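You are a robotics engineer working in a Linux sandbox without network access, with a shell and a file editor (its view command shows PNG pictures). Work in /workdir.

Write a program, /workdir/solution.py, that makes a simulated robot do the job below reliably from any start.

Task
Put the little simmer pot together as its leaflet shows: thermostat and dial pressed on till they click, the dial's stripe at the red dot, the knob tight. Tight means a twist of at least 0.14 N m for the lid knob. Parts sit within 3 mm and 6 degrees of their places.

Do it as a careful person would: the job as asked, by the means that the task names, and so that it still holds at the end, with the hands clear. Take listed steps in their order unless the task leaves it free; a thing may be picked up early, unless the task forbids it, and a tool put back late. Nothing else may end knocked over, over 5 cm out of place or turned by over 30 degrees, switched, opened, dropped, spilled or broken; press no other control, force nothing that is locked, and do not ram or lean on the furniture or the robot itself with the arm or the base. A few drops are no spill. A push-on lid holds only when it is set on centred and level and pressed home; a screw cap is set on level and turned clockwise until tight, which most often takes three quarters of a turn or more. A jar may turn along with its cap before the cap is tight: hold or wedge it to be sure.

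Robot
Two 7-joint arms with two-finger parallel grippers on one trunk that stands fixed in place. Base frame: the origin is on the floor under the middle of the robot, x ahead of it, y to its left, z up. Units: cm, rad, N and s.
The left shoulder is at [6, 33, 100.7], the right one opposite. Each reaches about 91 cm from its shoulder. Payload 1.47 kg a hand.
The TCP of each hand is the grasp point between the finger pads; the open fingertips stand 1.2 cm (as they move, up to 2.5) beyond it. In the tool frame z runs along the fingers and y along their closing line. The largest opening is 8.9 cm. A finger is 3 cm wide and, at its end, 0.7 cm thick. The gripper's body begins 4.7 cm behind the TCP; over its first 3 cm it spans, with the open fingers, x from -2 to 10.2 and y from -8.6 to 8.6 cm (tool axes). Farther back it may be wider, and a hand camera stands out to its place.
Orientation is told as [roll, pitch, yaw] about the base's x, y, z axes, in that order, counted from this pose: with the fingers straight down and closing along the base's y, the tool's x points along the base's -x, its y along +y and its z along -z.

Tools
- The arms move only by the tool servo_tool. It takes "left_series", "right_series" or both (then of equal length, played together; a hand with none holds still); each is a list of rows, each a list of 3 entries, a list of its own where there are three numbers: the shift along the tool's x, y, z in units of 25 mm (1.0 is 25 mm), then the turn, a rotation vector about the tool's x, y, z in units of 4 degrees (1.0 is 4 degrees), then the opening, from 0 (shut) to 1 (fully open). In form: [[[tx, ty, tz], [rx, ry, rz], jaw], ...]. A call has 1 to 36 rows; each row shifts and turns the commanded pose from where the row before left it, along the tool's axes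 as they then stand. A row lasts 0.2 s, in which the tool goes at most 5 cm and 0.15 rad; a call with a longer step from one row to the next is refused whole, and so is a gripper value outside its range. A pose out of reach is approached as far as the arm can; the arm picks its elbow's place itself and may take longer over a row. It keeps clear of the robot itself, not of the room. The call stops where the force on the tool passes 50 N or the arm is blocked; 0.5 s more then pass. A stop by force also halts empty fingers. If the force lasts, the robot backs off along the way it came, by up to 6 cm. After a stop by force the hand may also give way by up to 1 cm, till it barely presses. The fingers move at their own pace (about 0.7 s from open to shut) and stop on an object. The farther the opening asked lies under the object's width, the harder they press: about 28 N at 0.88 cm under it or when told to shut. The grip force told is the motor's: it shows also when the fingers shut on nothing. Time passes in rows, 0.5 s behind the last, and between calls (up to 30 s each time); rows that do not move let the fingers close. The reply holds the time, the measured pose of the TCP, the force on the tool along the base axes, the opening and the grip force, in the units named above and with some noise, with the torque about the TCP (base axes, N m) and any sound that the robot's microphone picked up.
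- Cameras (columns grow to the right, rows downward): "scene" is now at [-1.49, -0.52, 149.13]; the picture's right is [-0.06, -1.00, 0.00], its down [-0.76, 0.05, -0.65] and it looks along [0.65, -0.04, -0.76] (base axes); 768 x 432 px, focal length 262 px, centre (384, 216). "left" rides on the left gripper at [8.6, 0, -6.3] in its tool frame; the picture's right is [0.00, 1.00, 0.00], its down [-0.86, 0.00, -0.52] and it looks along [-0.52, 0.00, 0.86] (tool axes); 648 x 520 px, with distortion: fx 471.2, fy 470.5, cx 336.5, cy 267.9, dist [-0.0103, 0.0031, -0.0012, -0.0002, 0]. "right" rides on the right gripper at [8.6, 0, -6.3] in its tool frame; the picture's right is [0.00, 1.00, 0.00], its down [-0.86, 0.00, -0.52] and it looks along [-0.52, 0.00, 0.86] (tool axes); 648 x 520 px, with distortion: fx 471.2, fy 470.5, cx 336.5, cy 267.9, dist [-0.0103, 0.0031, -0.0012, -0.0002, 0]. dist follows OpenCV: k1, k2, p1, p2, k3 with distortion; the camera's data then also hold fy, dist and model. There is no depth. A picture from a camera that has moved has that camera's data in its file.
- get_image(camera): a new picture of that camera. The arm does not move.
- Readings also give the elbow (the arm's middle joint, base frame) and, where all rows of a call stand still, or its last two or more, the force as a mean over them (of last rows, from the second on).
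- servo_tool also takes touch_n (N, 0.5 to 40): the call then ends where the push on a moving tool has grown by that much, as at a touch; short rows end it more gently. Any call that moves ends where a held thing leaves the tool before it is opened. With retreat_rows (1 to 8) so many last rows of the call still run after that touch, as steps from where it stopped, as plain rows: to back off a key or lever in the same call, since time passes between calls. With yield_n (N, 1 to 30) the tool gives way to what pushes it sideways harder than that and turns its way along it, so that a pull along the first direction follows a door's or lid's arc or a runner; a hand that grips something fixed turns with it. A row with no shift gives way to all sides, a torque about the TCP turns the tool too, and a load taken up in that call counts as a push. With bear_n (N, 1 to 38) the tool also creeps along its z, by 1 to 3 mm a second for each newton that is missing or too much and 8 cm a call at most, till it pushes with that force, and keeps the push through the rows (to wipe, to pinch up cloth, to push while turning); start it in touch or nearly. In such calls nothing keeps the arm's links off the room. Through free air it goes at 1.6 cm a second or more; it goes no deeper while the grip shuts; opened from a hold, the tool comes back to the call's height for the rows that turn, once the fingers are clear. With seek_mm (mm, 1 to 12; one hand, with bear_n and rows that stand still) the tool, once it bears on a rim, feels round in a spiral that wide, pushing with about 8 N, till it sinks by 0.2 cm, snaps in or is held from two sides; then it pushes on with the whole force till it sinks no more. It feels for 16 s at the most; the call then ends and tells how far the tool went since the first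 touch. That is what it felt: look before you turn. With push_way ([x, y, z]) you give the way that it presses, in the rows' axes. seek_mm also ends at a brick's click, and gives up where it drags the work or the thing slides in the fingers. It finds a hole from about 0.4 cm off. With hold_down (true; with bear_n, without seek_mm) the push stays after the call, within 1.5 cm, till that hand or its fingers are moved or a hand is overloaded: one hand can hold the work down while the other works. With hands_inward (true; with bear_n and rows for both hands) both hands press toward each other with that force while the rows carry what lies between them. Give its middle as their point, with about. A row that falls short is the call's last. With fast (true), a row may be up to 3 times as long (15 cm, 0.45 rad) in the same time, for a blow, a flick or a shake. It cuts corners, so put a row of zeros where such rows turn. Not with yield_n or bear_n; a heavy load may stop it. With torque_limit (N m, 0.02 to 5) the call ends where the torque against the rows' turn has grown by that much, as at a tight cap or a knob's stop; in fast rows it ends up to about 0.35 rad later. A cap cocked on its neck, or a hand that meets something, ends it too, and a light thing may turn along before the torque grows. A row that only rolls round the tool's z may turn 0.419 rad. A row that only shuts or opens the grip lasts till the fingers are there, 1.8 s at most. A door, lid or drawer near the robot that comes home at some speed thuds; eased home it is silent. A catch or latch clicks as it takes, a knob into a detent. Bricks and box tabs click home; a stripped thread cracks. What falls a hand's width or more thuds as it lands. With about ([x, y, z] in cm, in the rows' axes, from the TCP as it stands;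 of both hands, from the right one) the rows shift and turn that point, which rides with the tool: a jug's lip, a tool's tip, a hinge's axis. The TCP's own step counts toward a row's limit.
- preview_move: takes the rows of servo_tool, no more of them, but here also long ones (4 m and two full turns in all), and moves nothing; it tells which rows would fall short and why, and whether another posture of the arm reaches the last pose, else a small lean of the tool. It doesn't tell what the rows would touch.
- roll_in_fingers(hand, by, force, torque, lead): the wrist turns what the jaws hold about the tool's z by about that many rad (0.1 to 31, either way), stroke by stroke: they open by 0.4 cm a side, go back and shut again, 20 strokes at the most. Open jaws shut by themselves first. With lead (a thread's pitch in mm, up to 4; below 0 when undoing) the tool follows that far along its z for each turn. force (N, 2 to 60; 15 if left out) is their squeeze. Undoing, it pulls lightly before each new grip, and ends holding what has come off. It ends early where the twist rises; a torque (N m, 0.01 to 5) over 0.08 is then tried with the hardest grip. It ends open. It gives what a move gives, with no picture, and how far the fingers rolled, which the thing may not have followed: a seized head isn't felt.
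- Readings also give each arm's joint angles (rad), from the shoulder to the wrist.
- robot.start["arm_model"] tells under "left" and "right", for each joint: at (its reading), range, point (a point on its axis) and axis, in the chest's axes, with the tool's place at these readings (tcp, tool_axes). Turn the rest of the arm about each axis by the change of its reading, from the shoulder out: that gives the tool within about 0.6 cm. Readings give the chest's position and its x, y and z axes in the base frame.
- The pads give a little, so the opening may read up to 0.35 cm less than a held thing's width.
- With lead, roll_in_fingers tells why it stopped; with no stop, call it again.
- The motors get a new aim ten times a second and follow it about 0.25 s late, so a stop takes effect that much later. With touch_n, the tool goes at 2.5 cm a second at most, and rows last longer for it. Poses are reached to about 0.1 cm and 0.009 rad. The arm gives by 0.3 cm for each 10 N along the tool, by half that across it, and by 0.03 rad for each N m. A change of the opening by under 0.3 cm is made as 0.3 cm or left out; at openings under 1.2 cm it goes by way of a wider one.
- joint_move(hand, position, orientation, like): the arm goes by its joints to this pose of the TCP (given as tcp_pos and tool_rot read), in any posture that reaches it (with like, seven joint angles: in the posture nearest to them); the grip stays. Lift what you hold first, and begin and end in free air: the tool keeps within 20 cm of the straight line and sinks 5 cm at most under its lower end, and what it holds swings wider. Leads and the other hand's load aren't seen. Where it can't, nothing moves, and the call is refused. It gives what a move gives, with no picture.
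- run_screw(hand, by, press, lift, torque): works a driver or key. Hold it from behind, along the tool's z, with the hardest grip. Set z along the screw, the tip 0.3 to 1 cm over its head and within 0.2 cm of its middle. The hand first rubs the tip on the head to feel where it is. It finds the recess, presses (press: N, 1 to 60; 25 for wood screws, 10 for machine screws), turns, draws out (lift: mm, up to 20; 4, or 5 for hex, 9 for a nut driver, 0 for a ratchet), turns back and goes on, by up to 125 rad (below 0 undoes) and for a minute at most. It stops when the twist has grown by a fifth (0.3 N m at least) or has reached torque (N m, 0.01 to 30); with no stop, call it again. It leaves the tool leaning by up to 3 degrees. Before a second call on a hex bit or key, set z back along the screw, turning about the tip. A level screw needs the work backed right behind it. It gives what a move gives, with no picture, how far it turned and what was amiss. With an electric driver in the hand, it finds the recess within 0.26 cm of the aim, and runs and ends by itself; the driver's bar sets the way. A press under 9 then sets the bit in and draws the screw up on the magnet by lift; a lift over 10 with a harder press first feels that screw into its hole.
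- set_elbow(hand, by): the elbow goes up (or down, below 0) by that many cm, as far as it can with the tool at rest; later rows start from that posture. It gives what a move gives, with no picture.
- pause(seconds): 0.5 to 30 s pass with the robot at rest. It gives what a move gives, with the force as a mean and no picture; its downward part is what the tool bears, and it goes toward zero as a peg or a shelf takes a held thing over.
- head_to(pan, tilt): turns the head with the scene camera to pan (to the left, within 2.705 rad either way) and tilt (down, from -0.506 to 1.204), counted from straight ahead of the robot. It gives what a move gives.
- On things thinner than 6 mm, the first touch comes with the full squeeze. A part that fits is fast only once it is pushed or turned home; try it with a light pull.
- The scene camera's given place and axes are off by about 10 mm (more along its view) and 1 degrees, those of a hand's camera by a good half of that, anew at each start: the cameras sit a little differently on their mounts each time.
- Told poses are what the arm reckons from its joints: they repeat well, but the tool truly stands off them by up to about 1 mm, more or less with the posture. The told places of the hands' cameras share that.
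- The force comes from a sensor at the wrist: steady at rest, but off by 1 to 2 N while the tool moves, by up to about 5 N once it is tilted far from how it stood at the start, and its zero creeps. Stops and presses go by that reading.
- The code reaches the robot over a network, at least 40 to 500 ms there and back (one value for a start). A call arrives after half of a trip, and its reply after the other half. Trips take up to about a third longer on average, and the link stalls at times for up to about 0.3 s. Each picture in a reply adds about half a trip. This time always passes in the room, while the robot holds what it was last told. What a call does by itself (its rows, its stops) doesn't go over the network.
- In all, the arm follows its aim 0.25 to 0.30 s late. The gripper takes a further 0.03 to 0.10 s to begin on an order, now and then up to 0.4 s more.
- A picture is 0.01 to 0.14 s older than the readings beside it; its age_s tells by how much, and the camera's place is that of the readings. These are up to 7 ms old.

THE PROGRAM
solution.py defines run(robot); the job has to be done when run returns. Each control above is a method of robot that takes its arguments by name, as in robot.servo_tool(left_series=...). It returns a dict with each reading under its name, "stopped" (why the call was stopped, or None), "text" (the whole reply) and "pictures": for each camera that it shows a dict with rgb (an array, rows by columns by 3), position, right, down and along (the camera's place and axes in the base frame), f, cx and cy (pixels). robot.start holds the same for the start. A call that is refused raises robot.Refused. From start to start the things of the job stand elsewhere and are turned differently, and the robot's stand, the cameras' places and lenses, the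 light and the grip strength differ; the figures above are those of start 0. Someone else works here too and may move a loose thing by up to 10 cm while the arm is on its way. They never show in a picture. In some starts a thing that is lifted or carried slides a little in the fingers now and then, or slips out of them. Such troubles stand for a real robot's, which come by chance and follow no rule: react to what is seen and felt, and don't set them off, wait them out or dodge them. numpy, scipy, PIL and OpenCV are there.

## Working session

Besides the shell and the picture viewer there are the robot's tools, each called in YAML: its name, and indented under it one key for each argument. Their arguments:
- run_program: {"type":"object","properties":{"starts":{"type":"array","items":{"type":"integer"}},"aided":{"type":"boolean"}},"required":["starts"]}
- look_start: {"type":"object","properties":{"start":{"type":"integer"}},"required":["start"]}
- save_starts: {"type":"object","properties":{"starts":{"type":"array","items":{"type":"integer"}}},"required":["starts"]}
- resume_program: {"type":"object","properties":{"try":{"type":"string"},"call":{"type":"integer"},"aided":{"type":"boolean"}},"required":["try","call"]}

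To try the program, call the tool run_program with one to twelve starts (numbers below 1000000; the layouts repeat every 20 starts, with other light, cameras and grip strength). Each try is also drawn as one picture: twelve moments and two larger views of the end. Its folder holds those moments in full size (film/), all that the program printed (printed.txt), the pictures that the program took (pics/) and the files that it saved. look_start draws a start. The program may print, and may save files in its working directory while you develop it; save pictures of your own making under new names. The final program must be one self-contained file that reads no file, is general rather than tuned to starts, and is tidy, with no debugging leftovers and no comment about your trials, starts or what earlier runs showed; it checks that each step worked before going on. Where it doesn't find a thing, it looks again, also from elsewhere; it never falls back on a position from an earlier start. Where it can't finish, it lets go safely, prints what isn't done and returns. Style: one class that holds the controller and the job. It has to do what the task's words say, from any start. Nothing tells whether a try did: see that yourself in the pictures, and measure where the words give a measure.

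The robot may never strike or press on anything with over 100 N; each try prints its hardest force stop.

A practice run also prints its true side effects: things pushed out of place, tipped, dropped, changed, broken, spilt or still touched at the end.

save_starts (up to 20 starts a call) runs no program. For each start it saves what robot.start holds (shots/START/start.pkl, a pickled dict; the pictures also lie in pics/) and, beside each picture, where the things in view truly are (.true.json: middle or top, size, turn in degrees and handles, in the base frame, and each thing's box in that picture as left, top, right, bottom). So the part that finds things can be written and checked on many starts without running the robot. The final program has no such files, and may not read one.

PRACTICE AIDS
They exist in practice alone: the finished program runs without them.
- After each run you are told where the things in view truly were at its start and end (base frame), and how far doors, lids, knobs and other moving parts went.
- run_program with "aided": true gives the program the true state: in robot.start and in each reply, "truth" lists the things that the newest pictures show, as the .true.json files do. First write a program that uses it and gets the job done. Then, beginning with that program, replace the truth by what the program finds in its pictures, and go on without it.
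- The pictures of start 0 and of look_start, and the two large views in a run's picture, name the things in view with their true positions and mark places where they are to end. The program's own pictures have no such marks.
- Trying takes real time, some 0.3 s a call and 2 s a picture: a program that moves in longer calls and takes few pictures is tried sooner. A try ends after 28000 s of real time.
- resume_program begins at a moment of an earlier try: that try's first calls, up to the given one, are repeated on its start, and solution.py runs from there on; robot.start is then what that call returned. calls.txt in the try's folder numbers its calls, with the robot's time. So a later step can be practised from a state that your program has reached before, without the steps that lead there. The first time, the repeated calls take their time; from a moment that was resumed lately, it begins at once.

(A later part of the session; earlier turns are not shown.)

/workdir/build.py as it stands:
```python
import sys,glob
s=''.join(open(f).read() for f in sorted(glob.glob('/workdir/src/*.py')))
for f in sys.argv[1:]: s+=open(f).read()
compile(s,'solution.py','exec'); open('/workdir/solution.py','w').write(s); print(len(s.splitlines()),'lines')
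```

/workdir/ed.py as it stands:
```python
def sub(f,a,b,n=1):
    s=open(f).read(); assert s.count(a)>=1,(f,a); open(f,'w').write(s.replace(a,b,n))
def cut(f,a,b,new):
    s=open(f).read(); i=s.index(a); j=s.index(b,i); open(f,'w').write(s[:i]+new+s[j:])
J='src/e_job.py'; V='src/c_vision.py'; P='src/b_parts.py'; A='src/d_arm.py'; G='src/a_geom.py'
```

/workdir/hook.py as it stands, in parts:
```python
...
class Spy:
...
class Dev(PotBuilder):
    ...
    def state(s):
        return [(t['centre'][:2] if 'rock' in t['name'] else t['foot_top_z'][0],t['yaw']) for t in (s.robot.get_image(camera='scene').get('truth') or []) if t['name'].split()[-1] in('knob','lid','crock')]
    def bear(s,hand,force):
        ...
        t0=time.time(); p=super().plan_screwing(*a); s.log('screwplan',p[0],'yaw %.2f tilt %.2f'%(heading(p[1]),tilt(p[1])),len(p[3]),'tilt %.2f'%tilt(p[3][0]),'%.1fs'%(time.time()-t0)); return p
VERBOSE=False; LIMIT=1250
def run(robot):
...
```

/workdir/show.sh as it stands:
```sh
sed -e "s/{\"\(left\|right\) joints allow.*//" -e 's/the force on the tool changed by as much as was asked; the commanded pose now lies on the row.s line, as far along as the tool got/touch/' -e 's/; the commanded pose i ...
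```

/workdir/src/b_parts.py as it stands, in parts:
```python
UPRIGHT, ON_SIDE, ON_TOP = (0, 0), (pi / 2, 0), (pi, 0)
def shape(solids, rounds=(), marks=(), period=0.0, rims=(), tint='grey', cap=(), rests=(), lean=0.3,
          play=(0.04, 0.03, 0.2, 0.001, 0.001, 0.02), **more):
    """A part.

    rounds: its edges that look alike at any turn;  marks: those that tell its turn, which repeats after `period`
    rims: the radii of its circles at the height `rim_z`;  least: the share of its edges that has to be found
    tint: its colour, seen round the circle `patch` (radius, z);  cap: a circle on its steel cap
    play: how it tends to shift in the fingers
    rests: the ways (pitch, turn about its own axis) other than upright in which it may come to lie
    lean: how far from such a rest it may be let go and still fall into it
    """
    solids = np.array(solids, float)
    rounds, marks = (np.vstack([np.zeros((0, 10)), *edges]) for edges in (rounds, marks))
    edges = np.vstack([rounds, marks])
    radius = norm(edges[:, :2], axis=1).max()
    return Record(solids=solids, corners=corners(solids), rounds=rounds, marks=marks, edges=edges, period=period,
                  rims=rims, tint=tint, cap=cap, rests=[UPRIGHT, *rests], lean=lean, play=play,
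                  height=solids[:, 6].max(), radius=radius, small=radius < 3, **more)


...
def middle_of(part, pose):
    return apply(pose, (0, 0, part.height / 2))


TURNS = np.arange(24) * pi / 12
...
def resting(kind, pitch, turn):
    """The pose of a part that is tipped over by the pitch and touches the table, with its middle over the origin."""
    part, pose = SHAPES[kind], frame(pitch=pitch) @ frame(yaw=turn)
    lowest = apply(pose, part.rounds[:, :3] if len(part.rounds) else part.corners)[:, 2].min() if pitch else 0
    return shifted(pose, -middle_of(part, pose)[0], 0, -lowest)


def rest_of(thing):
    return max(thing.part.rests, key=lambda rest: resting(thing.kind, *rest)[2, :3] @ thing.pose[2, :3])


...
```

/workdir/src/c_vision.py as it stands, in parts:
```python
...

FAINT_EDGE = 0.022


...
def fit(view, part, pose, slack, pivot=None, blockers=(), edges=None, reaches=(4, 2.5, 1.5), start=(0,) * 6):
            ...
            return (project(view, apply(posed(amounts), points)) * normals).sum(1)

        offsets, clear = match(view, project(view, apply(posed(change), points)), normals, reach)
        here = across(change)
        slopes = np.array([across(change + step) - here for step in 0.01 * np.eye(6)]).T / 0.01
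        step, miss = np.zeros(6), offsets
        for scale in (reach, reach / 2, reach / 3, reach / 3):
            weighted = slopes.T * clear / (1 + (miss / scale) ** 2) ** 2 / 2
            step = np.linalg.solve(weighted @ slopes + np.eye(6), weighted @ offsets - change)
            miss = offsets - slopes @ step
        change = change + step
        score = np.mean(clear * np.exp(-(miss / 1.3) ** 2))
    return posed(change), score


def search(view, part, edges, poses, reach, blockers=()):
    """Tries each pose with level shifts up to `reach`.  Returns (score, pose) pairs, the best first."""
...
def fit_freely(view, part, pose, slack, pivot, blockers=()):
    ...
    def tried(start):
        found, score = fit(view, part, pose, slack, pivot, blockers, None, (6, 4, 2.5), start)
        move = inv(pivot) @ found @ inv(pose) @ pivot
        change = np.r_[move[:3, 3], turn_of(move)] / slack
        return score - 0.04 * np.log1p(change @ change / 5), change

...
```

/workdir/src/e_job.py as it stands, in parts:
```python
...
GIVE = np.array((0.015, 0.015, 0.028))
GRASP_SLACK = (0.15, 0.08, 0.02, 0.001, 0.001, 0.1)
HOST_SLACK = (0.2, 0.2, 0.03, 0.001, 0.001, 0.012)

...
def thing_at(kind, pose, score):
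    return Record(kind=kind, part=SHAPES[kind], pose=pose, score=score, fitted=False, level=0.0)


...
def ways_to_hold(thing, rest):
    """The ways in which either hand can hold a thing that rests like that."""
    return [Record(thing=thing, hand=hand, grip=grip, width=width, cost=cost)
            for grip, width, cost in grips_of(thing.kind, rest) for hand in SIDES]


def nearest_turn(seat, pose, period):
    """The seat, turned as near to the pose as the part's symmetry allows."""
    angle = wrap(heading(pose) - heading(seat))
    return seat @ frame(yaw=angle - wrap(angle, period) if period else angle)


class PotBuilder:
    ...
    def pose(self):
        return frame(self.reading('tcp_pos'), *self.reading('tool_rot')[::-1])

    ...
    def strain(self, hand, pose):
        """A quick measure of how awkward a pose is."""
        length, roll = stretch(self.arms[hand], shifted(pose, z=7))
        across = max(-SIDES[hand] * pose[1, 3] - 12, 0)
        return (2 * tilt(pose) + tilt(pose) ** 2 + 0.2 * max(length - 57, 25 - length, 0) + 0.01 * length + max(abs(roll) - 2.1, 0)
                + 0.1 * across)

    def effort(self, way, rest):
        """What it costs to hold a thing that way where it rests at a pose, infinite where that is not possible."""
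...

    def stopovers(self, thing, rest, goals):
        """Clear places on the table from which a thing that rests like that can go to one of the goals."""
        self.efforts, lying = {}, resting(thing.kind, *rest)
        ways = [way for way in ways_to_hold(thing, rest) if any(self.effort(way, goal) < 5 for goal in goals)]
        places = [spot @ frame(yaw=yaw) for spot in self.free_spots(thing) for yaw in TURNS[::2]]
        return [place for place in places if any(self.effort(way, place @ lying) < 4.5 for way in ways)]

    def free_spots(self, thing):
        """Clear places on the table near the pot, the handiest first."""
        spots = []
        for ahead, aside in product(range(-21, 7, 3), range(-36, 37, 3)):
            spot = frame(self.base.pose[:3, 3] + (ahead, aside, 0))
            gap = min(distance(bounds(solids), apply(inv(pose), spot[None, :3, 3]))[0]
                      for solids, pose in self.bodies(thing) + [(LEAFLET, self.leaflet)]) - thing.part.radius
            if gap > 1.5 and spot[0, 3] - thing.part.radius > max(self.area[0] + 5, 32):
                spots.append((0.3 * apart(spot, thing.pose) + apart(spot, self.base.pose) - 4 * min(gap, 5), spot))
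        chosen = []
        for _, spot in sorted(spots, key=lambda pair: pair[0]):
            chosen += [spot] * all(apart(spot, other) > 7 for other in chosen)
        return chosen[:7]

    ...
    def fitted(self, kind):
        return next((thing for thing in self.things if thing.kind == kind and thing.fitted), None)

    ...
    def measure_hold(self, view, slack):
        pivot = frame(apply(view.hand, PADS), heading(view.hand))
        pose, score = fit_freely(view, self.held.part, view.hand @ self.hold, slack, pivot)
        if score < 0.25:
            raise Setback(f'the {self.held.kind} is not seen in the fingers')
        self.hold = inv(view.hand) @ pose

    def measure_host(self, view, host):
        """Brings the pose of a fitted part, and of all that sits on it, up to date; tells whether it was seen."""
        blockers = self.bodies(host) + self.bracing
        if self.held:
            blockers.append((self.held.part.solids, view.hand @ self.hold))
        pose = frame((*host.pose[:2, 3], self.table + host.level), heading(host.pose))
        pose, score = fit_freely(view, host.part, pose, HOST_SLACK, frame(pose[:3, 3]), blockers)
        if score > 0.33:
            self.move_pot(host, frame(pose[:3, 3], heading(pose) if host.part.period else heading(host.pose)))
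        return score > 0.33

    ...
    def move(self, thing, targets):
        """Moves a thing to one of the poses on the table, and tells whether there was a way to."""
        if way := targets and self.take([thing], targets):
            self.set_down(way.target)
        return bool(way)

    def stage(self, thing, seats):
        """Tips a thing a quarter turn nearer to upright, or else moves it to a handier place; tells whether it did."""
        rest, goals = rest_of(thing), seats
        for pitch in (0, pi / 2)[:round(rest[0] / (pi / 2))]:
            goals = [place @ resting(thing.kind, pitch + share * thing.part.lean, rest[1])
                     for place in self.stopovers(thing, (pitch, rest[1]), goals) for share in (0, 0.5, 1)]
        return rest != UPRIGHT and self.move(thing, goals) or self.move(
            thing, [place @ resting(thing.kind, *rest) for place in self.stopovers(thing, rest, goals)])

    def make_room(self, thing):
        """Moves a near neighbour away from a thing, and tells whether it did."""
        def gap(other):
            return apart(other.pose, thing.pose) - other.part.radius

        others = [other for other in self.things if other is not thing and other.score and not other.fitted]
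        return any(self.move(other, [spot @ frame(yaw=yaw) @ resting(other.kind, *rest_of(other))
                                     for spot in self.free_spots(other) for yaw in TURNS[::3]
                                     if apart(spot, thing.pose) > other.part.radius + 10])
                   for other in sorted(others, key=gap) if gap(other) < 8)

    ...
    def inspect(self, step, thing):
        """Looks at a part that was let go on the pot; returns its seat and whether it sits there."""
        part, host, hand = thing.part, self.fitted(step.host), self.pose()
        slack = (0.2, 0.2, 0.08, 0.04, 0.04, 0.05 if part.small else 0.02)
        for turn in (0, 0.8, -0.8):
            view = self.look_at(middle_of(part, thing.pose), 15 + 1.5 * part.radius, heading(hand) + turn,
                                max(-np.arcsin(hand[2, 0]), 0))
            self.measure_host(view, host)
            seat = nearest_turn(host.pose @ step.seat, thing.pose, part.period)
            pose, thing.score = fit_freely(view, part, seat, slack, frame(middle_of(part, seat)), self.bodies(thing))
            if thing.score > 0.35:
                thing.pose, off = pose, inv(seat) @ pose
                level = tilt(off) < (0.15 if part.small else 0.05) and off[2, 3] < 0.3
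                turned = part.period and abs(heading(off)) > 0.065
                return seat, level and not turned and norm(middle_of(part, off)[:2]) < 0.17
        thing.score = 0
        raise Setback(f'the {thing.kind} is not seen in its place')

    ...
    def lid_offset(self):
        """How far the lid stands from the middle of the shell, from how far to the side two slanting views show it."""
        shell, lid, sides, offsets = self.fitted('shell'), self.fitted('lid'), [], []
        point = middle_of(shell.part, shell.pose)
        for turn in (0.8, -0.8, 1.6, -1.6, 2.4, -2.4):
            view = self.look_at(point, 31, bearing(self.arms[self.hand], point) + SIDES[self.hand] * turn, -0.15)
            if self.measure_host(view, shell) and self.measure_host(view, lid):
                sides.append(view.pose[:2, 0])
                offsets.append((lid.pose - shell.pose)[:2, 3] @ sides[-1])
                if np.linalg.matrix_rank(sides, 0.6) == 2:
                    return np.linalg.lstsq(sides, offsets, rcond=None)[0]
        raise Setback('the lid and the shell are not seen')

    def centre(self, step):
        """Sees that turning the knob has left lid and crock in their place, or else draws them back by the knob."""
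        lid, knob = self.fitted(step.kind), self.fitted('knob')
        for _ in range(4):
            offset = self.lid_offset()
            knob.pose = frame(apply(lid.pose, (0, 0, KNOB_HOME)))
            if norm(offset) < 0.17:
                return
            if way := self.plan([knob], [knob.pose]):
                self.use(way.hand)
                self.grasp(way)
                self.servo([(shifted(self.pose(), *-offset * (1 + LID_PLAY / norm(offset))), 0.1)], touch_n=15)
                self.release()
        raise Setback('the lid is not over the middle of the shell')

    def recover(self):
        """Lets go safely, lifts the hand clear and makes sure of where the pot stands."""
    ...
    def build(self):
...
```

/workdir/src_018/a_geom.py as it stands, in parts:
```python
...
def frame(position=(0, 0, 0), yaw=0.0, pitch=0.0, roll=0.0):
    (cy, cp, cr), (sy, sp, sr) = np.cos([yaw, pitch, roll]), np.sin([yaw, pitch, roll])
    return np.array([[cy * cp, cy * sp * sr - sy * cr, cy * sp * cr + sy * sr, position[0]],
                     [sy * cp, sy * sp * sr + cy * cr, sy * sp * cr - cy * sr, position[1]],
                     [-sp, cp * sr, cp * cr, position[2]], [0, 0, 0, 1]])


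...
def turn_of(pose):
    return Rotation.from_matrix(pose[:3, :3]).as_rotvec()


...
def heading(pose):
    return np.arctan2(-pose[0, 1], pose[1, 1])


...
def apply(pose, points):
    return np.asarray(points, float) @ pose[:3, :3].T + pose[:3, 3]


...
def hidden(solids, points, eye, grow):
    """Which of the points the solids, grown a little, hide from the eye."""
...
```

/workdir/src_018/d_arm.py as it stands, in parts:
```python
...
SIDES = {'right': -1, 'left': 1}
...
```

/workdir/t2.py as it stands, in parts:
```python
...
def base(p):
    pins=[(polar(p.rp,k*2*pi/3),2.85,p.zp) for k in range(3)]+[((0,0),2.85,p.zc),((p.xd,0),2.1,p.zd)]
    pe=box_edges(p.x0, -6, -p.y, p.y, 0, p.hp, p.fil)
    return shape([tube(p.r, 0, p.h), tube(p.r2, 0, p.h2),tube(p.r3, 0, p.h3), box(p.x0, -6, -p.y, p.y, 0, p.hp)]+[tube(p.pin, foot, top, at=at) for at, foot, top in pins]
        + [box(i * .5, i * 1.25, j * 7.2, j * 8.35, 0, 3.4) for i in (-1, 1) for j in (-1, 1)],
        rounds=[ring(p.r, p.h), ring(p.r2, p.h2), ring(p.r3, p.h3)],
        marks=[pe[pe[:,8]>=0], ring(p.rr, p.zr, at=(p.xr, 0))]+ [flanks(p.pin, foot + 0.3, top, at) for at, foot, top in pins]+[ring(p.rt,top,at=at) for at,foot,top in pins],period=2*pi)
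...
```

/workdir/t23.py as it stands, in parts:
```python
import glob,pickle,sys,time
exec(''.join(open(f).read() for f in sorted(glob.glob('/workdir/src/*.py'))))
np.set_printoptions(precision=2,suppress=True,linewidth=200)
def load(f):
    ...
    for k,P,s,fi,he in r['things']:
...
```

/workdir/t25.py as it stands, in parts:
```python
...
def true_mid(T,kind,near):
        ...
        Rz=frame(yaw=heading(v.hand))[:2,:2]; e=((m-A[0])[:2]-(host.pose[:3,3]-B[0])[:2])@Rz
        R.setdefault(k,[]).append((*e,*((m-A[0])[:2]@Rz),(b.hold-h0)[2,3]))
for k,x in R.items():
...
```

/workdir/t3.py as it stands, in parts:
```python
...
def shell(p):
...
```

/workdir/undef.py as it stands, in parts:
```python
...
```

```bash
cd /workdir && cat > /tmp/e6.py <<'E'
from ed import *
sub(V,"""            step = np.linalg.solve(weighted @ slopes + np.eye(6), weighted @ offsets - change)
""","""            pull = np.diag(1 / (1 + (change + step) ** 2 / TAIL))
            step = np.linalg.solve(weighted @ slopes + pull, weighted @ offsets - pull @ change)
""")
sub(V,"FAINT_EDGE = 0.022","FAINT_EDGE = 0.022\nTAIL = 2")
E
PYTHONPATH=. python3 /tmp/e6.py; sed -i "s/R.setdefault(k,\[\])/(norm(e)>0.2) and print(d[5:],n,k,e,(m-A[0])[:2]@Rz,'prior',(middle_of(b.held.part,v.hand@h0)-A[0])[:2]@Rz,'tilt %.2f'%tilt(P)); R.setdefault(k,[])/" t25.py; (PRE="TAIL=0.7" python3 t25.py > /tmp/a.txt 2>&1 & python3 t25.py > /tmp/b.txt 2>&1; wait); grep " n[0-9 ]" /tmp/a.txt; echo; cat /tmp/b.txt
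```

```text
dial       n16 rel mean [0.05 0.02] std [0.1  0.11] rms 0.157 max 0.34 | dz med -0.01 [-0.24 -0.15  0.07  0.25]
shield     n14 rel mean [-0.04 -0.01] std [0.05 0.05] rms 0.083 max 0.16 | dz med -0.06 [-0.28 -0.1  -0.03  0.04]
thermostat n12 rel mean [-0.04  0.03] std [0.07 0.07] rms 0.114 max 0.19 | dz med -0.01 [-0.1  -0.03  0.01  0.07]
spacer     n36 rel mean [-0.05 -0.01] std [0.06 0.06] rms 0.102 max 0.18 | dz med -0.00 [-0.07 -0.03  0.01  0.04]
plate      n12 rel mean [ 0.01 -0.02] std [0.05 0.05] rms 0.074 max 0.14 | dz med -0.16 [-0.52 -0.18 -0.12 -0.05]
shell      n12 rel mean [ 0.02 -0.  ] std [0.06 0.04] rms 0.078 max 0.11 | dz med -0.11 [-0.15 -0.13 -0.09 -0.06]
handle     n24 rel mean [ 0.04 -0.01] std [0.05 0.08] rms 0.101 max 0.19 | dz med -0.00 [-0.1  -0.06  0.04  0.11]
crock      n11 rel mean [0.02 0.  ] std [0.05 0.04] rms 0.067 max 0.10 | dz med -0.36 [-0.77 -0.51 -0.3  -0.11]
lid        n11 rel mean [0.02 0.  ] std [0.04 0.05] rms 0.066 max 0.09 | dz med -0.00 [-0.19 -0.05  0.01  0.19]
knob       n11 rel mean [-0.02  0.01] std [0.05 0.03] rms 0.060 max 0.10 | dz med -0.02 [-0.2  -0.07 -0.    0.21]

015_start8 16 dial [ 0.4  -0.03] [0.15 0.06] prior [0.27 0.09] tilt 0.00
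016_start8 16 dial [ 0.2  -0.03] [-0.03  0.05] prior [-0.04  0.08] tilt 0.01
018_start41 16 dial [0.02 0.34] [ 0.1  -0.07] prior [-0.1  -0.06] tilt 0.00
018_start41 33 spacer [-0.19 -0.09] [-0.06 -0.  ] prior [-0.09  0.02] tilt 0.00
018_start45 16 dial [ 0.03 -0.2 ] [0.07 0.14] prior [0.07 0.07] tilt 0.00
dial       n16 rel mean [0.03 0.02] std [0.12 0.11] rms 0.170 max 0.40 | dz med -0.01 [-0.23 -0.08  0.07  0.14]
shield     n14 rel mean [-0.04 -0.01] std [0.05 0.05] rms 0.082 max 0.16 | dz med -0.06 [-0.27 -0.1  -0.03  0.03]
thermostat n12 rel mean [-0.04  0.02] std [0.07 0.07] rms 0.114 max 0.17 | dz med -0.01 [-0.1  -0.04  0.    0.07]
spacer     n36 rel mean [-0.06 -0.01] std [0.07 0.06] rms 0.108 max 0.21 | dz med -0.00 [-0.05 -0.02  0.03  0.05]
plate      n12 rel mean [ 0.01 -0.02] std [0.05 0.05] rms 0.074 max 0.14 | dz med -0.16 [-0.52 -0.18 -0.12 -0.05]
shell      n12 rel mean [ 0.02 -0.01] std [0.06 0.04] rms 0.077 max 0.11 | dz med -0.11 [-0.15 -0.13 -0.09 -0.06]
handle     n24 rel mean [ 0.02 -0.01] std [0.05 0.08] rms 0.092 max 0.17 | dz med -0.01 [-0.1  -0.05  0.02  0.11]
crock      n11 rel mean [0.02 0.01] std [0.05 0.04] rms 0.066 max 0.10 | dz med -0.35 [-0.77 -0.52 -0.3  -0.12]
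lid        n11 rel mean [0.02 0.  ] std [0.04 0.05] rms 0.066 max 0.09 | dz med -0.01 [-0.18 -0.05  0.01  0.19]
knob       n11 rel mean [-0.03  0.01] std [0.05 0.03] rms 0.066 max 0.10 | dz med -0.02 [-0.19 -0.06  0.    0.2 ]
```

```bash
cd /workdir && cat > /tmp/e7.py <<'E'
from ed import *
sub(V,"(change + step) ** 2 / TAIL))","(change + step) ** 2))")
sub(V,"\nTAIL = 2","")
sub(V,"change = np.r_[move[:3, 3], turn_of(move)] / slack","change = np.r_[move[:3, 3], turn_of(move)] / np.maximum(slack, 1e-6)")
sub(P,"play=(0.04, 0.03, 0.2, 0.001, 0.001, 0.02)","play=(0.04, 0.03, 0.2, 0, 0, 0.02)")
sub(J,"(0.15, 0.08, 0.02, 0.001, 0.001, 0.1)","(0.15, 0.08, 0.02, 0, 0, 0.1)")
sub(J,"(0.2, 0.2, 0.03, 0.001, 0.001, 0.012)","(0.2, 0.2, 0.03, 0, 0, 0.012)")
E
PYTHONPATH=. python3 /tmp/e7.py; cat > t26.py <<'E'
exec(open('t25.py').read().split("R={}")[0])
import copy
VAR={'cur':{}, 'g0':dict(g=0), 'h0':dict(h=0), 'p03':dict(p=0.03), 'all':dict(g=0,h=0,p=0.03), 'all01':dict(g=0,h=0,p=0.01)}
R={}
for d in sorted(glob.glob('runs/01[6-8]_*'))[int(sys.argv[1])::2]:
    log=open(d+'/printed.txt').read(); seen=set()
    for n,k,h in re.findall(r'im (\d+) hold (\w+).*\n.*im \1 host (\w+)',log):
        if (k,h) in seen and k not in('spacer','handle'): continue
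        seen.add((k,h)); n=int(n)
        if not re.search(r'im %d hold %s.*\n(?!.*im %d host)'%(n-1,k,n-1),log): continue
        b0,v0,r0=load(glob.glob(d+'/im%03d*'%(n-1))[0]); b,v,r=load(glob.glob(d+'/im%03d*'%n)[0]); b.bracing=[]; b.base=b.things[0]
        if not r['truth']: continue
        host=b.fitted(h); host.level={'base':0,'shell':2.17,'crock':5.67,'lid':12.97}[h]; poses=[t.pose for t in b.things]
        for name,o in VAR.items():
            for t,p in zip(b.things,poses): t.pose=p
            b.hold=r0['hold']; HOST_SLACK=(0.2,0.2,o.get('h',0.03),0,0,0.012); play=list(b.held.part.play)
            if play[3]==0: play[2]=o.get('p',0.2)
            try: b.measure_hold(v0,(0.15,0.08,o.get('g',0.02),0,0,0.1)); h0=b.hold; b.measure_hold(v,play)
            except Setback: continue
            if not b.measure_host(v,host): continue
            P=v.hand@b.hold; m=middle_of(b.held.part,P); A=true_mid(r['truth'],k,m); B=true_mid(r['truth'],h,host.pose[:3,3])
            if A is None or B is None: continue
            TH=frame(B[0],B[1]+(pi/2 if h=='base' else 0)); TH=nearest_turn(TH,host.pose,host.part.period); loc=apply(inv(host.pose),m)*(1,1,0)
            Rz=frame(yaw=heading(v.hand))[:2,:2]; e=((m-A[0])[:2]-(apply(host.pose,loc)-apply(TH,loc))[:2])@Rz
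            R.setdefault((k,name),[]).append((*e,(b.hold-h0)[2,3],m[2]-A[0][2]))
pickle.dump(R,open('/tmp/R%s.pkl'%sys.argv[1],'wb'))
E
(python3 t26.py 0 & python3 t26.py 1; wait); cat > t27.py <<'E'
import pickle,numpy as np
A,B=[pickle.load(open('/tmp/R%d.pkl'%i,'rb')) for i in (0,1)]; K=list(dict.fromkeys([*A,*B])); names=list(dict.fromkeys(n for k,n in K)); print(names)
for k in dict.fromkeys(k for k,n in K):
    print('%-10s'%k,end='')
    for n in names:
        x=np.array(A.get((k,n),[])+B.get((k,n),[])); e=np.hypot(*x[:,:2].T); print(' | %d %.3f %.2f z%.2f'%(len(x),np.sqrt((e**2).mean()),e.max(),x[:,3].std()),end='')
    print()
E
python3 t27.py | sed 's/0\./\./g'
```

```text
['cur', 'g0', 'h0', 'p03', 'all', 'all01']
dial       | 11 .097 .17 z.09 | 11 .099 .17 z.09 | 11 .134 .21 z.09 | 11 .094 .17 z.08 | 11 .134 .21 z.09 | 11 .131 .21 z.10
shield     | 10 .084 .16 z.08 | 10 .084 .16 z.08 | 10 .083 .16 z.08 | 10 .084 .16 z.08 | 10 .083 .16 z.08 | 10 .083 .16 z.08
thermostat | 8 .112 .16 z.06 | 8 .112 .16 z.06 | 8 .108 .16 z.06 | 8 .111 .16 z.06 | 8 .107 .16 z.06 | 8 .104 .15 z.06
spacer     | 24 .111 .20 z.08 | 24 .111 .20 z.08 | 24 .109 .19 z.08 | 24 .112 .21 z.08 | 24 .113 .20 z.08 | 24 .113 .22 z.09
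plate      | 8 .080 .14 z.05 | 8 .080 .14 z.05 | 8 .079 .14 z.05 | 8 .080 .14 z.05 | 8 .080 .14 z.05 | 8 .080 .14 z.05
shell      | 8 .077 .10 z.06 | 8 .078 .10 z.06 | 8 .078 .10 z.06 | 8 .077 .10 z.06 | 8 .078 .10 z.06 | 8 .078 .10 z.06
handle     | 15 .112 .24 z.08 | 15 .091 .21 z.06 | 15 .120 .31 z.08 | 15 .108 .23 z.08 | 15 .100 .28 z.07 | 15 .100 .28 z.07
crock      | 7 .083 .13 z.10 | 7 .080 .13 z.09 | 7 .083 .13 z.10 | 7 .083 .13 z.10 | 7 .081 .13 z.09 | 7 .081 .13 z.09
lid        | 7 .063 .09 z.09 | 7 .063 .10 z.09 | 7 .061 .08 z.09 | 7 .063 .09 z.09 | 7 .061 .09 z.09 | 7 .061 .09 z.09
knob       | 7 .062 .10 z.09 | 7 .066 .10 z.08 | 7 .066 .11 z.09 | 7 .068 .11 z.08 | 7 .073 .11 z.08 | 7 .074 .11 z.08
```

```bash
cd /workdir && sh show.sh runs/019_start100 150 | awk '$1+0>=338 && $1+0<=385' | grep -v " rub "; echo; sh show.sh runs/019_start102 150 | awk '$1+0>=228 && $1+0<=270' | grep -v " rub "; echo; grep -h "inspect" runs/019*/printed.txt | sed 's/[][]/ /g' | awk '{k=$6; n[k]++; e=sqrt($9*$9+$10*$10); if(e>m[k])m[k]=e; if($8<s[k]||!s[k])s[k]=$8; t=sqrt($12*$12+$13*$13); if(t>T[k])T[k]=t; y=$14<0?-$14:$14; if(y>Y[k])Y[k]=y} END{for(k in n) printf "%s n%d minscore %.2f maxoff %.2f maxtilt %.1f maxyaw %.1f\n",k,n[k],s[k],m[k],T[k],Y[k]}'; grep -h "inspect dial" runs/019*/printed.txt | cut -c1-120
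```

```text
342 im 58 host shell .74 [-.04 -.04 -.01 . . . ] 
342 im 58 inspect handle OK .72 [-.03 .09 -.08] [6.08 1.68 -2.67] 
342 plan crock right cost 1.7 at [68.96 -18.26] s0.70 yaw 1.60>1.80 tilt .00>0.00 1.1s
344 plan crock right cost 1.7 at [69.02 -18.5 ] s0.68 yaw 1.66>1.80 tilt .00>0.00 1.2s
350 im 60 hold crock .49 w 1.99 [-.1 .05 -.01 -.03 -.06 1.5 ] 
355 im 61 hold crock .40 w 1.99 [.02 -.09 .05 1.27 -1.33 -.79] 
355 im 61 host shell .58 [.16 -.08 -.01 . . .06] 
359 lowered crock touch rel base [.25 .19 6.12 .19 -.46 15.8 ] F [.3 .5 -1.7] w 1.99
370 im 62 hold crock .50 w 1.99 [.02 .04 -.09 2.25 .2 1.4 ] 
370 im 62 host shell .58 [.01 .03 -.01 . . -.1 ] 
374 lowered crock touch rel base [.1 .15 5.67 .07 -.37 17.13] F [1.3 1.5 -2.3] w 1.99
379 im 63 host shell .96 [-.1 -.05 .01 . . -. ] 
379 im 63 inspect crock OK .74 [-.01 .11 -.09] [.13 -.12 . ] 
379 plan lid right cost 3.4 at [69.26 -39.46] s0.87 yaw 2.14>2.86 tilt .30>0.30 1.3s
381 plan lid right cost 3.5 at [69.11 -39.72] s0.82 yaw 2.26>2.86 tilt .30>0.30 1.2s

229 plan plate left cost 1.5 at [46.76 36.56] s0.80 yaw 2.46>1.59 tilt .00>0.00 .6s
237 im 41 hold plate .80 w .44 [-.06 .33 -.03 -.04 -.04 -.78] 
242 im 42 hold plate .73 w .44 [.01 -.03 -.11 .85 -.02 -.28] 
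242 im 42 host base .79 [-.07 -.12 -.08 . . .05] 
246 lowered plate touch rel base [-. -.08 5.67 -.33 -.23 .14] F [.4 . -1.2] w .44
257 im 43 hold plate .68 w .44 [.03 .02 -.64 8.53 .12 -.69] 
257 im 43 host base .80 [-.17 .01 .07 . . -.28] 
261 lowered plate touch rel base [-.11 . 4.96 -.11 .28 -.23] F [-2.3 .4 -1. ] w .44
266 im 44 host base .83 [-.13 .11 -.02 . . -.1 ] 
266 im 44 inspect plate OK .81 [.09 .01 -.03] [-.24 -.05 -.01] 
266 plan shell left cost 1.4 at [58.37 19.49] s0.80 yaw 2.09>0.54 tilt .00>0.00 .6s
268 plan shell left cost 1.4 at [58.57 19.38] s0.69 yaw 2.07>0.54 tilt .00>0.00 .5s

spacer n30 minscore 0.72 maxoff 0.14 maxtilt 4.0 maxyaw 5.1
dial n10 minscore 0.69 maxoff 0.09 maxtilt 0.9 maxyaw 3.3
crock n8 minscore 0.74 maxoff 0.11 maxtilt 0.4 maxyaw 1.4
lid n8 minscore 0.88 maxoff 0.14 maxtilt 0.3 maxyaw 0.0
plate n10 minscore 0.71 maxoff 0.09 maxtilt 0.3 maxyaw 0.3
thermostat n10 minscore 0.66 maxoff 0.08 maxtilt 2.0 maxyaw 2.5
shield n10 minscore 0.74 maxoff 0.14 maxtilt 1.4 maxyaw 0.7
shell n10 minscore 0.63 maxoff 0.12 maxtilt 0.3 maxyaw 0.4
knob n8 minscore 0.60 maxoff 0.03 maxtilt 0.9 maxyaw 1.1
handle n23 minscore 0.67 maxoff 0.49 maxtilt 6.7 maxyaw 3.0
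[58 t137] im 17 inspect dial OK 0.7436237768141298 [-0.08  0.03  0.06] [ 0.11 -0.33 -0.26] 
[58 t130] im 17 inspect dial OK 0.7660276864488212 [-0.08  0.01  0.12] [ 0.19 -0.05  1.58] 
[56 t134] im 17 inspect dial OK 0.7687181942975251 [-0.06  0.03  0.08] [0.04 0.14 1.18] 
[56 t136] im 17 inspect dial OK 0.7246571945725254 [-0.05  0.    0.06] [ 0.08  0.01 -3.32] 
[53 t128] im 17 inspect dial OK 0.7647382484948841 [ 0.03 -0.05  0.06] [-0.   -0.36  0.52] 
[58 t127] im 17 inspect dial OK 0.7732517741546304 [-0.    0.01  0.03] [0.32 0.12 0.26] 
[51 t126] im 17 inspect dial OK 0.7395343122320783 [ 0.05 -0.03  0.02] [-0.35 -0.83 -0.32] 
[53 t129] im 17 inspect dial OK 0.7249440631586348 [ 0.08 -0.04  0.13] [ 0.19 -0.18 -0.41] 
[55 t132] im 17 inspect dial OK 0.6879727551047101 [ 0.03  0.01 -0.04] [ 0.3   0.2  -0.19] 
[55 t131] im 17 inspect dial OK 0.781002147821549 [-0.02  0.04  0.11] [0.21 0.18 0.39] 
```

```bash
cd /workdir && cat > /tmp/e8.py <<'E'
from ed import *
sub(J,"(0.15, 0.08, 0.02, 0, 0, 0.1)","(0.15, 0.08, 0, 0, 0, 0.1)")
sub(J,'''up to date; tells whether it was seen."""''','''up to date, by way of the base where
        it is hidden.  Tells whether the view bears it out."""''')
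sub(J,"""        if score > 0.33:
""","""        if not score:
            return host is self.base or self.measure_host(view, self.base)
        if score > 0.33:
""")
sub(J,"""                turned = part.period and abs(heading(off)) > 0.065
                return seat, level and not turned and norm(middle_of(part, off)[:2]) < 0.17
""","""                turned = part.period and abs(heading(off)) > (0.045 if thing.kind == 'dial' else 0.08)
                return seat, level and not turned and norm(middle_of(part, off)[:2]) < (0.28 if part.small else 0.18)
""")
cut(J,"    def stopovers(self","    def free_spots(",'''    def stopovers(self, thing, rest, goals, limit):
        """Clear places on the table from which a thing that rests like that can go to one of the goals, with no
        more than that much effort at either end."""
        def handy(way, pose):
            return self.strain(way.hand, pose @ way.grip) < limit and self.effort(way, pose) < limit

        self.efforts, lying = {}, resting(thing.kind, *rest)
        ways = [way for way in ways_to_hold(thing, rest) if any(handy(way, goal) for goal in goals)]
        places = [spot @ frame(yaw=yaw) for spot in self.free_spots(thing) for yaw in TURNS[::2]]
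        return [place for place in places if any(handy(way, place @ lying) for way in ways)]

''')
cut(J,"    def stage(self","    def make_room(",'''    def stage(self, thing, seats):
        """Tips a thing a quarter turn nearer to upright, or else moves it to a handier place; tells whether it did."""
        rest, goals = rest_of(thing), seats
        for pitch in (0, pi / 2)[:round(rest[0] / (pi / 2))]:
            goals = [place @ resting(thing.kind, pitch + share * thing.part.lean, rest[1])
                     for place in self.stopovers(thing, (pitch, rest[1]), goals, 4.7) for share in (0, 0.5, 1)]
        return rest != UPRIGHT and self.move(thing, goals) or any(
            self.move(thing, [place @ resting(thing.kind, *rest) for place in self.stopovers(thing, rest, goals, limit)])
            for limit in (2.3, 3.5, 5))

''')
E
PYTHONPATH=. python3 /tmp/e8.py; cat > res.py <<'E'
# usage: res.py RUN IMAGE_NO TASK_INDEX : builds a solution that goes on from the state saved with that picture
import sys,glob,pickle,base64,os
d,n,k=sys.argv[1],int(sys.argv[2]),int(sys.argv[3]); r=pickle.load(open(glob.glob(f'runs/{d}/im{n:03d}_*')[0],'rb')); S=pickle.load(open('shots/%d/start.pkl'%(int(d.split('start')[1])%20),'rb'))
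st=dict(hand=list(r['pictures'])[0],start={x:S[x] for x in('arm_model','chest position','chest axes')},**{x:r[x] for x in('things','area','leaflet','table','cameras')})
open('/tmp/res_hook.py','w').write('''
import base64
ST=pickle.loads(base64.b64decode(%r)); FIRST=%d
class Res(Dev):
    def survey(s):
        s.hand,s.parked=ST['hand'],True; s.area,s.leaflet,s.table,s.cameras=(ST[x] for x in('area','leaflet','table','cameras'))
        for h in SIDES: s.jaws[h]=max(s.now[h+'_width'],3)
        for k,P,sc,fi,he in ST['things']:
            t=thing_at(k,P,0 if he else sc); t.fitted=fi; t.level={'shell':2.17,'crock':5.67,'lid':12.97}.get(k,0); s.things.append(t)
        s.base=s.things[0]; s.count=0; s.recover()
    def attempt(s,action,*a):
        if a:
            s.count+=1
            if s.count<=FIRST: return
        return super().attempt(action,*a)
def run(robot):
    global LIMIT
    spy=Spy(robot); spy.start={**ST['start'],**robot.start}; LIMIT=robot.start['t']+%d; d=Res(spy)
    try: d.build()
    except TimeoutError: print('TIME GUARD')
    print(' '*2500)
'''%(base64.b64encode(pickle.dumps(st)),k,int(sys.argv[4]) if len(sys.argv)>4 else 600))
os.system('python3 build.py hook.py /tmp/res_hook.py')
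E
python3 res.py 019_start108 56 12 550; python3 undef.py
```

```text
1811 lines
undefined set()
unused {'centre', 'extra', '__getattr__', 'click', '__init__', 'screw', '_'}
self? set()
```

resume_program:
  try: "019_start108"
  call: 315
  aided: true

```text
start 108: the program ran to its end; ended at 973 s after 201 calls; force stops 0; side effects: none; picture: runs/020_start108/film.png
truly, at the start (base frame, cm): simmer pot base middle [55.2, -3.4, 76.8], turned -87.0 degrees; gold heat shield middle [69.4, 35.7, 74.7], turned -100.0 degrees; ceramic spacer middle [52.0, 40.4, 74.9], turned -41.0 degrees; ceramic spacer middle [55.0, 28.2, 74.9], turned -126.0 degrees; ceramic spacer middle [45.3, 11.3, 74.9], turned 179.0 degrees; grey heating plate middle [41.1, 29.8, 75.0], turned -1.0 degrees; white pot shell middle [59.7, 15.0, 79.1], turned -3.0 degrees; black side handle middle [35.2, 5.0, 75.0], turned -85.0 degrees; black side handle middle [42.9, -47.6, 75.0], turned -134.0 degrees; little crock middle [52.9, -24.5, 78.0], turned -121.0 degrees; little glass lid middle [62.2, -47.4, 76.4], turned -146.0 degrees; blue thermostat middle [39.2, 9.9, 75.3], turned -71.0 degrees; lid knob middle [38.3, -33.7, 75.3], turned 101.0 degrees; orange dial middle [49.3, -37.8, 74.9], turned -94.0 degrees
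truly, at the end (base frame, cm): simmer pot base middle [55.3, -3.4, 76.8], turned -87.0 degrees; white pot shell middle [58.1, -3.1, 81.3], turned -86.0 degrees; black side handle middle [57.5, 5.9, 84.9], turned 94.0 degrees; black side handle middle [58.8, -12.1, 84.9], turned -86.0 degrees; little crock middle [58.3, -3.1, 83.7], turned -75.0 degrees; little glass lid middle [58.2, -3.0, 89.4], turned -71.0 degrees; lid knob middle [58.2, -3.0, 92.1], turned 112.0 degrees; orange dial middle [48.4, -3.8, 77.1], turned -88.0 degrees
```

```bash
cd /workdir && sh show.sh runs/020_start108 170 | grep -v "^ *$\|screw"
```

```text
4 plan crock right cost 3.2 at [47.32 -23.01] s0.65 yaw 3.13>-2.62 tilt .38>0.45 err [-3.98 -1.35 7.93] .0 15.0s
6 plan crock right cost 3.0 at [47.16 -22.88] s0.60 yaw 3.09>-2.62 tilt .38>0.45 err [-4.14 -1.21 7.93] .0 15.2s
15 im 4 hold crock .64 w 1.91 [1.02 -. -.4 -2.82 .03 -7.11] err [-4.29 -.05 7.93] .0
19 lowered crock touch rel base [-8.62 -24.03 2.41 -4.07 16.87 26.02] F [.4 .1 -4.4] w 1.81
22 plan crock right cost 1.6 at [52.13 -27.33] s0.60 yaw -2.62>-2.27 tilt .00>0.00 err [.81 -5.46 4.59] .0 .9s
24 plan crock right cost 1.6 at [53.33 -30.11] s0.79 yaw -2.63>-2.27 tilt .00>0.00 err [.03 -.11 -.01] .0 .8s
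26 plan crock right cost 1.6 at [53.32 -30.1 ] s0.79 yaw -2.62>-2.27 tilt .00>0.00 err [.02 -.1 -.01] .0 1.0s
34 im 7 hold crock .53 w 1.95 [-. -.09 . -. . .52] err [.03 .01 -.01] .0
39 im 8 hold crock .63 w 1.91 [. -.02 -.12 -7.23 -1.45 -.4 ] err [-.37 .29 1.22] .0
39 im 8 host shell .68 [.18 -.02 .01 . . . ] err [.03 -.04 -.04] 1.0
43 lowered crock touch rel base [.19 .22 5.71 -.2 -.46 15.9 ] F [.3 .2 -2.5] w 1.91
48 im 9 host shell .83 [-.06 -.01 . . . -.09] err [.04 -.09 -.04] .9
48 im 9 inspect crock OK .77 [.08 -.05 .02] [.04 .17 -. ] err [.02 -.11 -.02] .0
48 plan lid right cost 2.8 at [62.4 -47.38] s0.94 yaw -2.10>-0.70 tilt .15>0.15 err [.2 .02 -.01] .0 1.6s
50 plan lid right cost 2.8 at [62.18 -47.47] s0.94 yaw -2.07>-0.70 tilt .15>0.15 err [-.02 -.07 -.01] .0 1.5s
58 im 11 hold lid .76 w 2.21 [-.09 .01 .01 . . .02] err [.03 -.1 -.01] .0
63 im 12 hold lid .48 w 2.16 [.08 .01 -.35 -. -. -.02] err [.09 -.15 .19] .0
63 im 12 host crock .61 [.02 . . . . . ] err [.04 -.1 -.04] .0
67 lowered lid touch rel base [.12 .07 12.86 .18 .09 75.93] F [.9 .1 .4] w 2.16
72 im 13 host crock .41 [-.08 .06 -. . . . ] err [-.05 -.08 -.04] .0
72 im 13 inspect lid OK .95 [-.04 -.01 .02] [-.13 .15 -. ] err [.05 -.12 -.02] .0
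72 plan knob right cost 1.9 at [38.29 -33.85] s0.82 yaw -1.04>-0.97 tilt .00>0.00 err [-.01 -.15 -.01] .0 .9s
74 plan knob right cost 1.9 at [38.2 -33.72] s0.69 yaw -1.03>-0.97 tilt .00>0.00 err [-.1 -.02 -.01] .0 1.0s
82 im 15 hold knob .65 w 3.13 [. -.02 . -. . .06] err [-.01 -.04 -.01] .0
87 im 16 hold knob .74 w 3.13 [.03 .02 -.08 -. . .02] err [-.01 -.12 -.01] .0
87 im 16 host lid .94 [-.01 .01 .03 . . . ] err [.05 -.13 -.02] .0
91 lowered knob touch rel base [.03 .09 17.02 -.16 .04 .93] F [.6 .2 .2] w 3.13
96 im 17 host lid .95 [-.02 .01 -.01 . . . ] err [.03 -.06 -.02] .0
96 im 17 inspect knob OK .74 [. .01 -.02] [.15 .12 -.05] err [.03 -.04 -.04] .0
110 im 18 host lid .94 [.11 -.02 . . . . ] err [-.04 -.05 -.02] .0
179 servo_tool STOP stopped in row 17 left hand: the torque grew by the amount asked [58.13 -3.01 94.64 -.39 -.15 -160.71] F [-.6 -.1 1.2] w 3.15 HEARD None
198 im 19 host shell .80 [.05 .04 -. . . -.01] err [-. -.05 -.04] .9
198 im 19 host lid .91 [.05 -.17 .03 . . -. ] err [.1 -.09 .01] .0
200 im 20 host shell .61 [-.1 -.01 . . . -. ] err [.02 -.15 -.04] .9
200 im 20 host lid .93 [.15 .12 -.04 . . . ] err [.03 -.03 -.03] .0
200 lid offset [.07 .09]
```

```bash
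cd /workdir && cat > /tmp/e9.py <<'E'
from ed import *
sub(J,"from the middle of the shell, from how far","from the middle of the pot, from how far")
sub(J,"""            if self.measure_host(view, shell) and self.measure_host(view, lid):
""","""            if all(self.measure_host(view, thing) for thing in (self.base, shell, lid)):
""")
sub(J,"offsets.append((lid.pose - shell.pose)[:2, 3] @ sides[-1])","offsets.append((lid.pose - (self.base.pose + shell.pose) / 2)[:2, 3] @ sides[-1])")
sub(J,"'the lid and the shell are not seen'","'the pot is not seen from the side'")
sub(J,"'the lid is not over the middle of the shell'","'the lid is not over the middle of the pot'")
sub('hook.py',"return [(t['centre'][:2] if","return [] and [(t['centre'][:2] if")
sub('hook.py',"LIMIT=1250","LIMIT=1700")
E
PYTHONPATH=. python3 /tmp/e9.py; python3 build.py hook.py; python3 undef.py; cat > t28.py <<'E'
from t23 import *
import re
for d in sorted(glob.glob('runs/019_*'))+['runs/020_start108']:
    F=sorted(glob.glob(d+'/im*.pkl'))[-2:]; out=[]; S=[];O=[]
    if 'lid offset' not in open(d+'/printed.txt').read(): continue
    for f in F:
        b,v,r=load(f); b.bracing=[]; b.base=b.things[0]
        for t in b.things: t.level={'shell':2.17,'crock':5.67,'lid':12.97}.get(t.kind,0)
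        sh,lid=b.fitted('shell'),b.fitted('lid'); ok=[b.measure_host(v,t) for t in (b.base,sh,lid)]; S.append(v.pose[:2,0]); O.append([(x.pose-y.pose)[:2,3]@S[-1] for x,y in ((lid,sh),(sh,b.base))]); out+=ok
    x=np.linalg.lstsq(S,O,rcond=None)[0]; print(d,all(out),'lid-shell',x[:,0],'shell-base',x[:,1],np.linalg.svd(S)[1])
E
python3 t28.py
```

```text
1790 lines
undefined set()
unused {'centre', 'screw', 'extra', '__init__', '_', 'click', '__getattr__'}
self? set()
runs/019_start100 True lid-shell [ 0.01 -0.01] shell-base [-0.03  0.02] [1.02 0.98]
runs/019_start102 True lid-shell [-0.19  0.06] shell-base [-0.01 -0.06] [1.02 0.98]
runs/019_start103 True lid-shell [-0.22 -0.11] shell-base [-0.08 -0.1 ] [1.01 0.99]
runs/019_start104 True lid-shell [-0.12 -0.07] shell-base [-3.58  0.21] [1.01 0.99]
runs/019_start105 True lid-shell [-0.01 -0.02] shell-base [1.67 3.15] [1.02 0.98]
runs/019_start106 True lid-shell [-0.26 -0.06] shell-base [ 0.09 -0.15] [1.01 0.99]
runs/019_start107 True lid-shell [0.03 0.13] shell-base [1.76 3.11] [1.01 0.99]
runs/019_start109 True lid-shell [-0.01  0.01] shell-base [1.77 3.1 ] [1.01 0.99]
runs/020_start108 True lid-shell [0.07 0.09] shell-base [ 1.96 -2.83] [1.02 0.98]
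```

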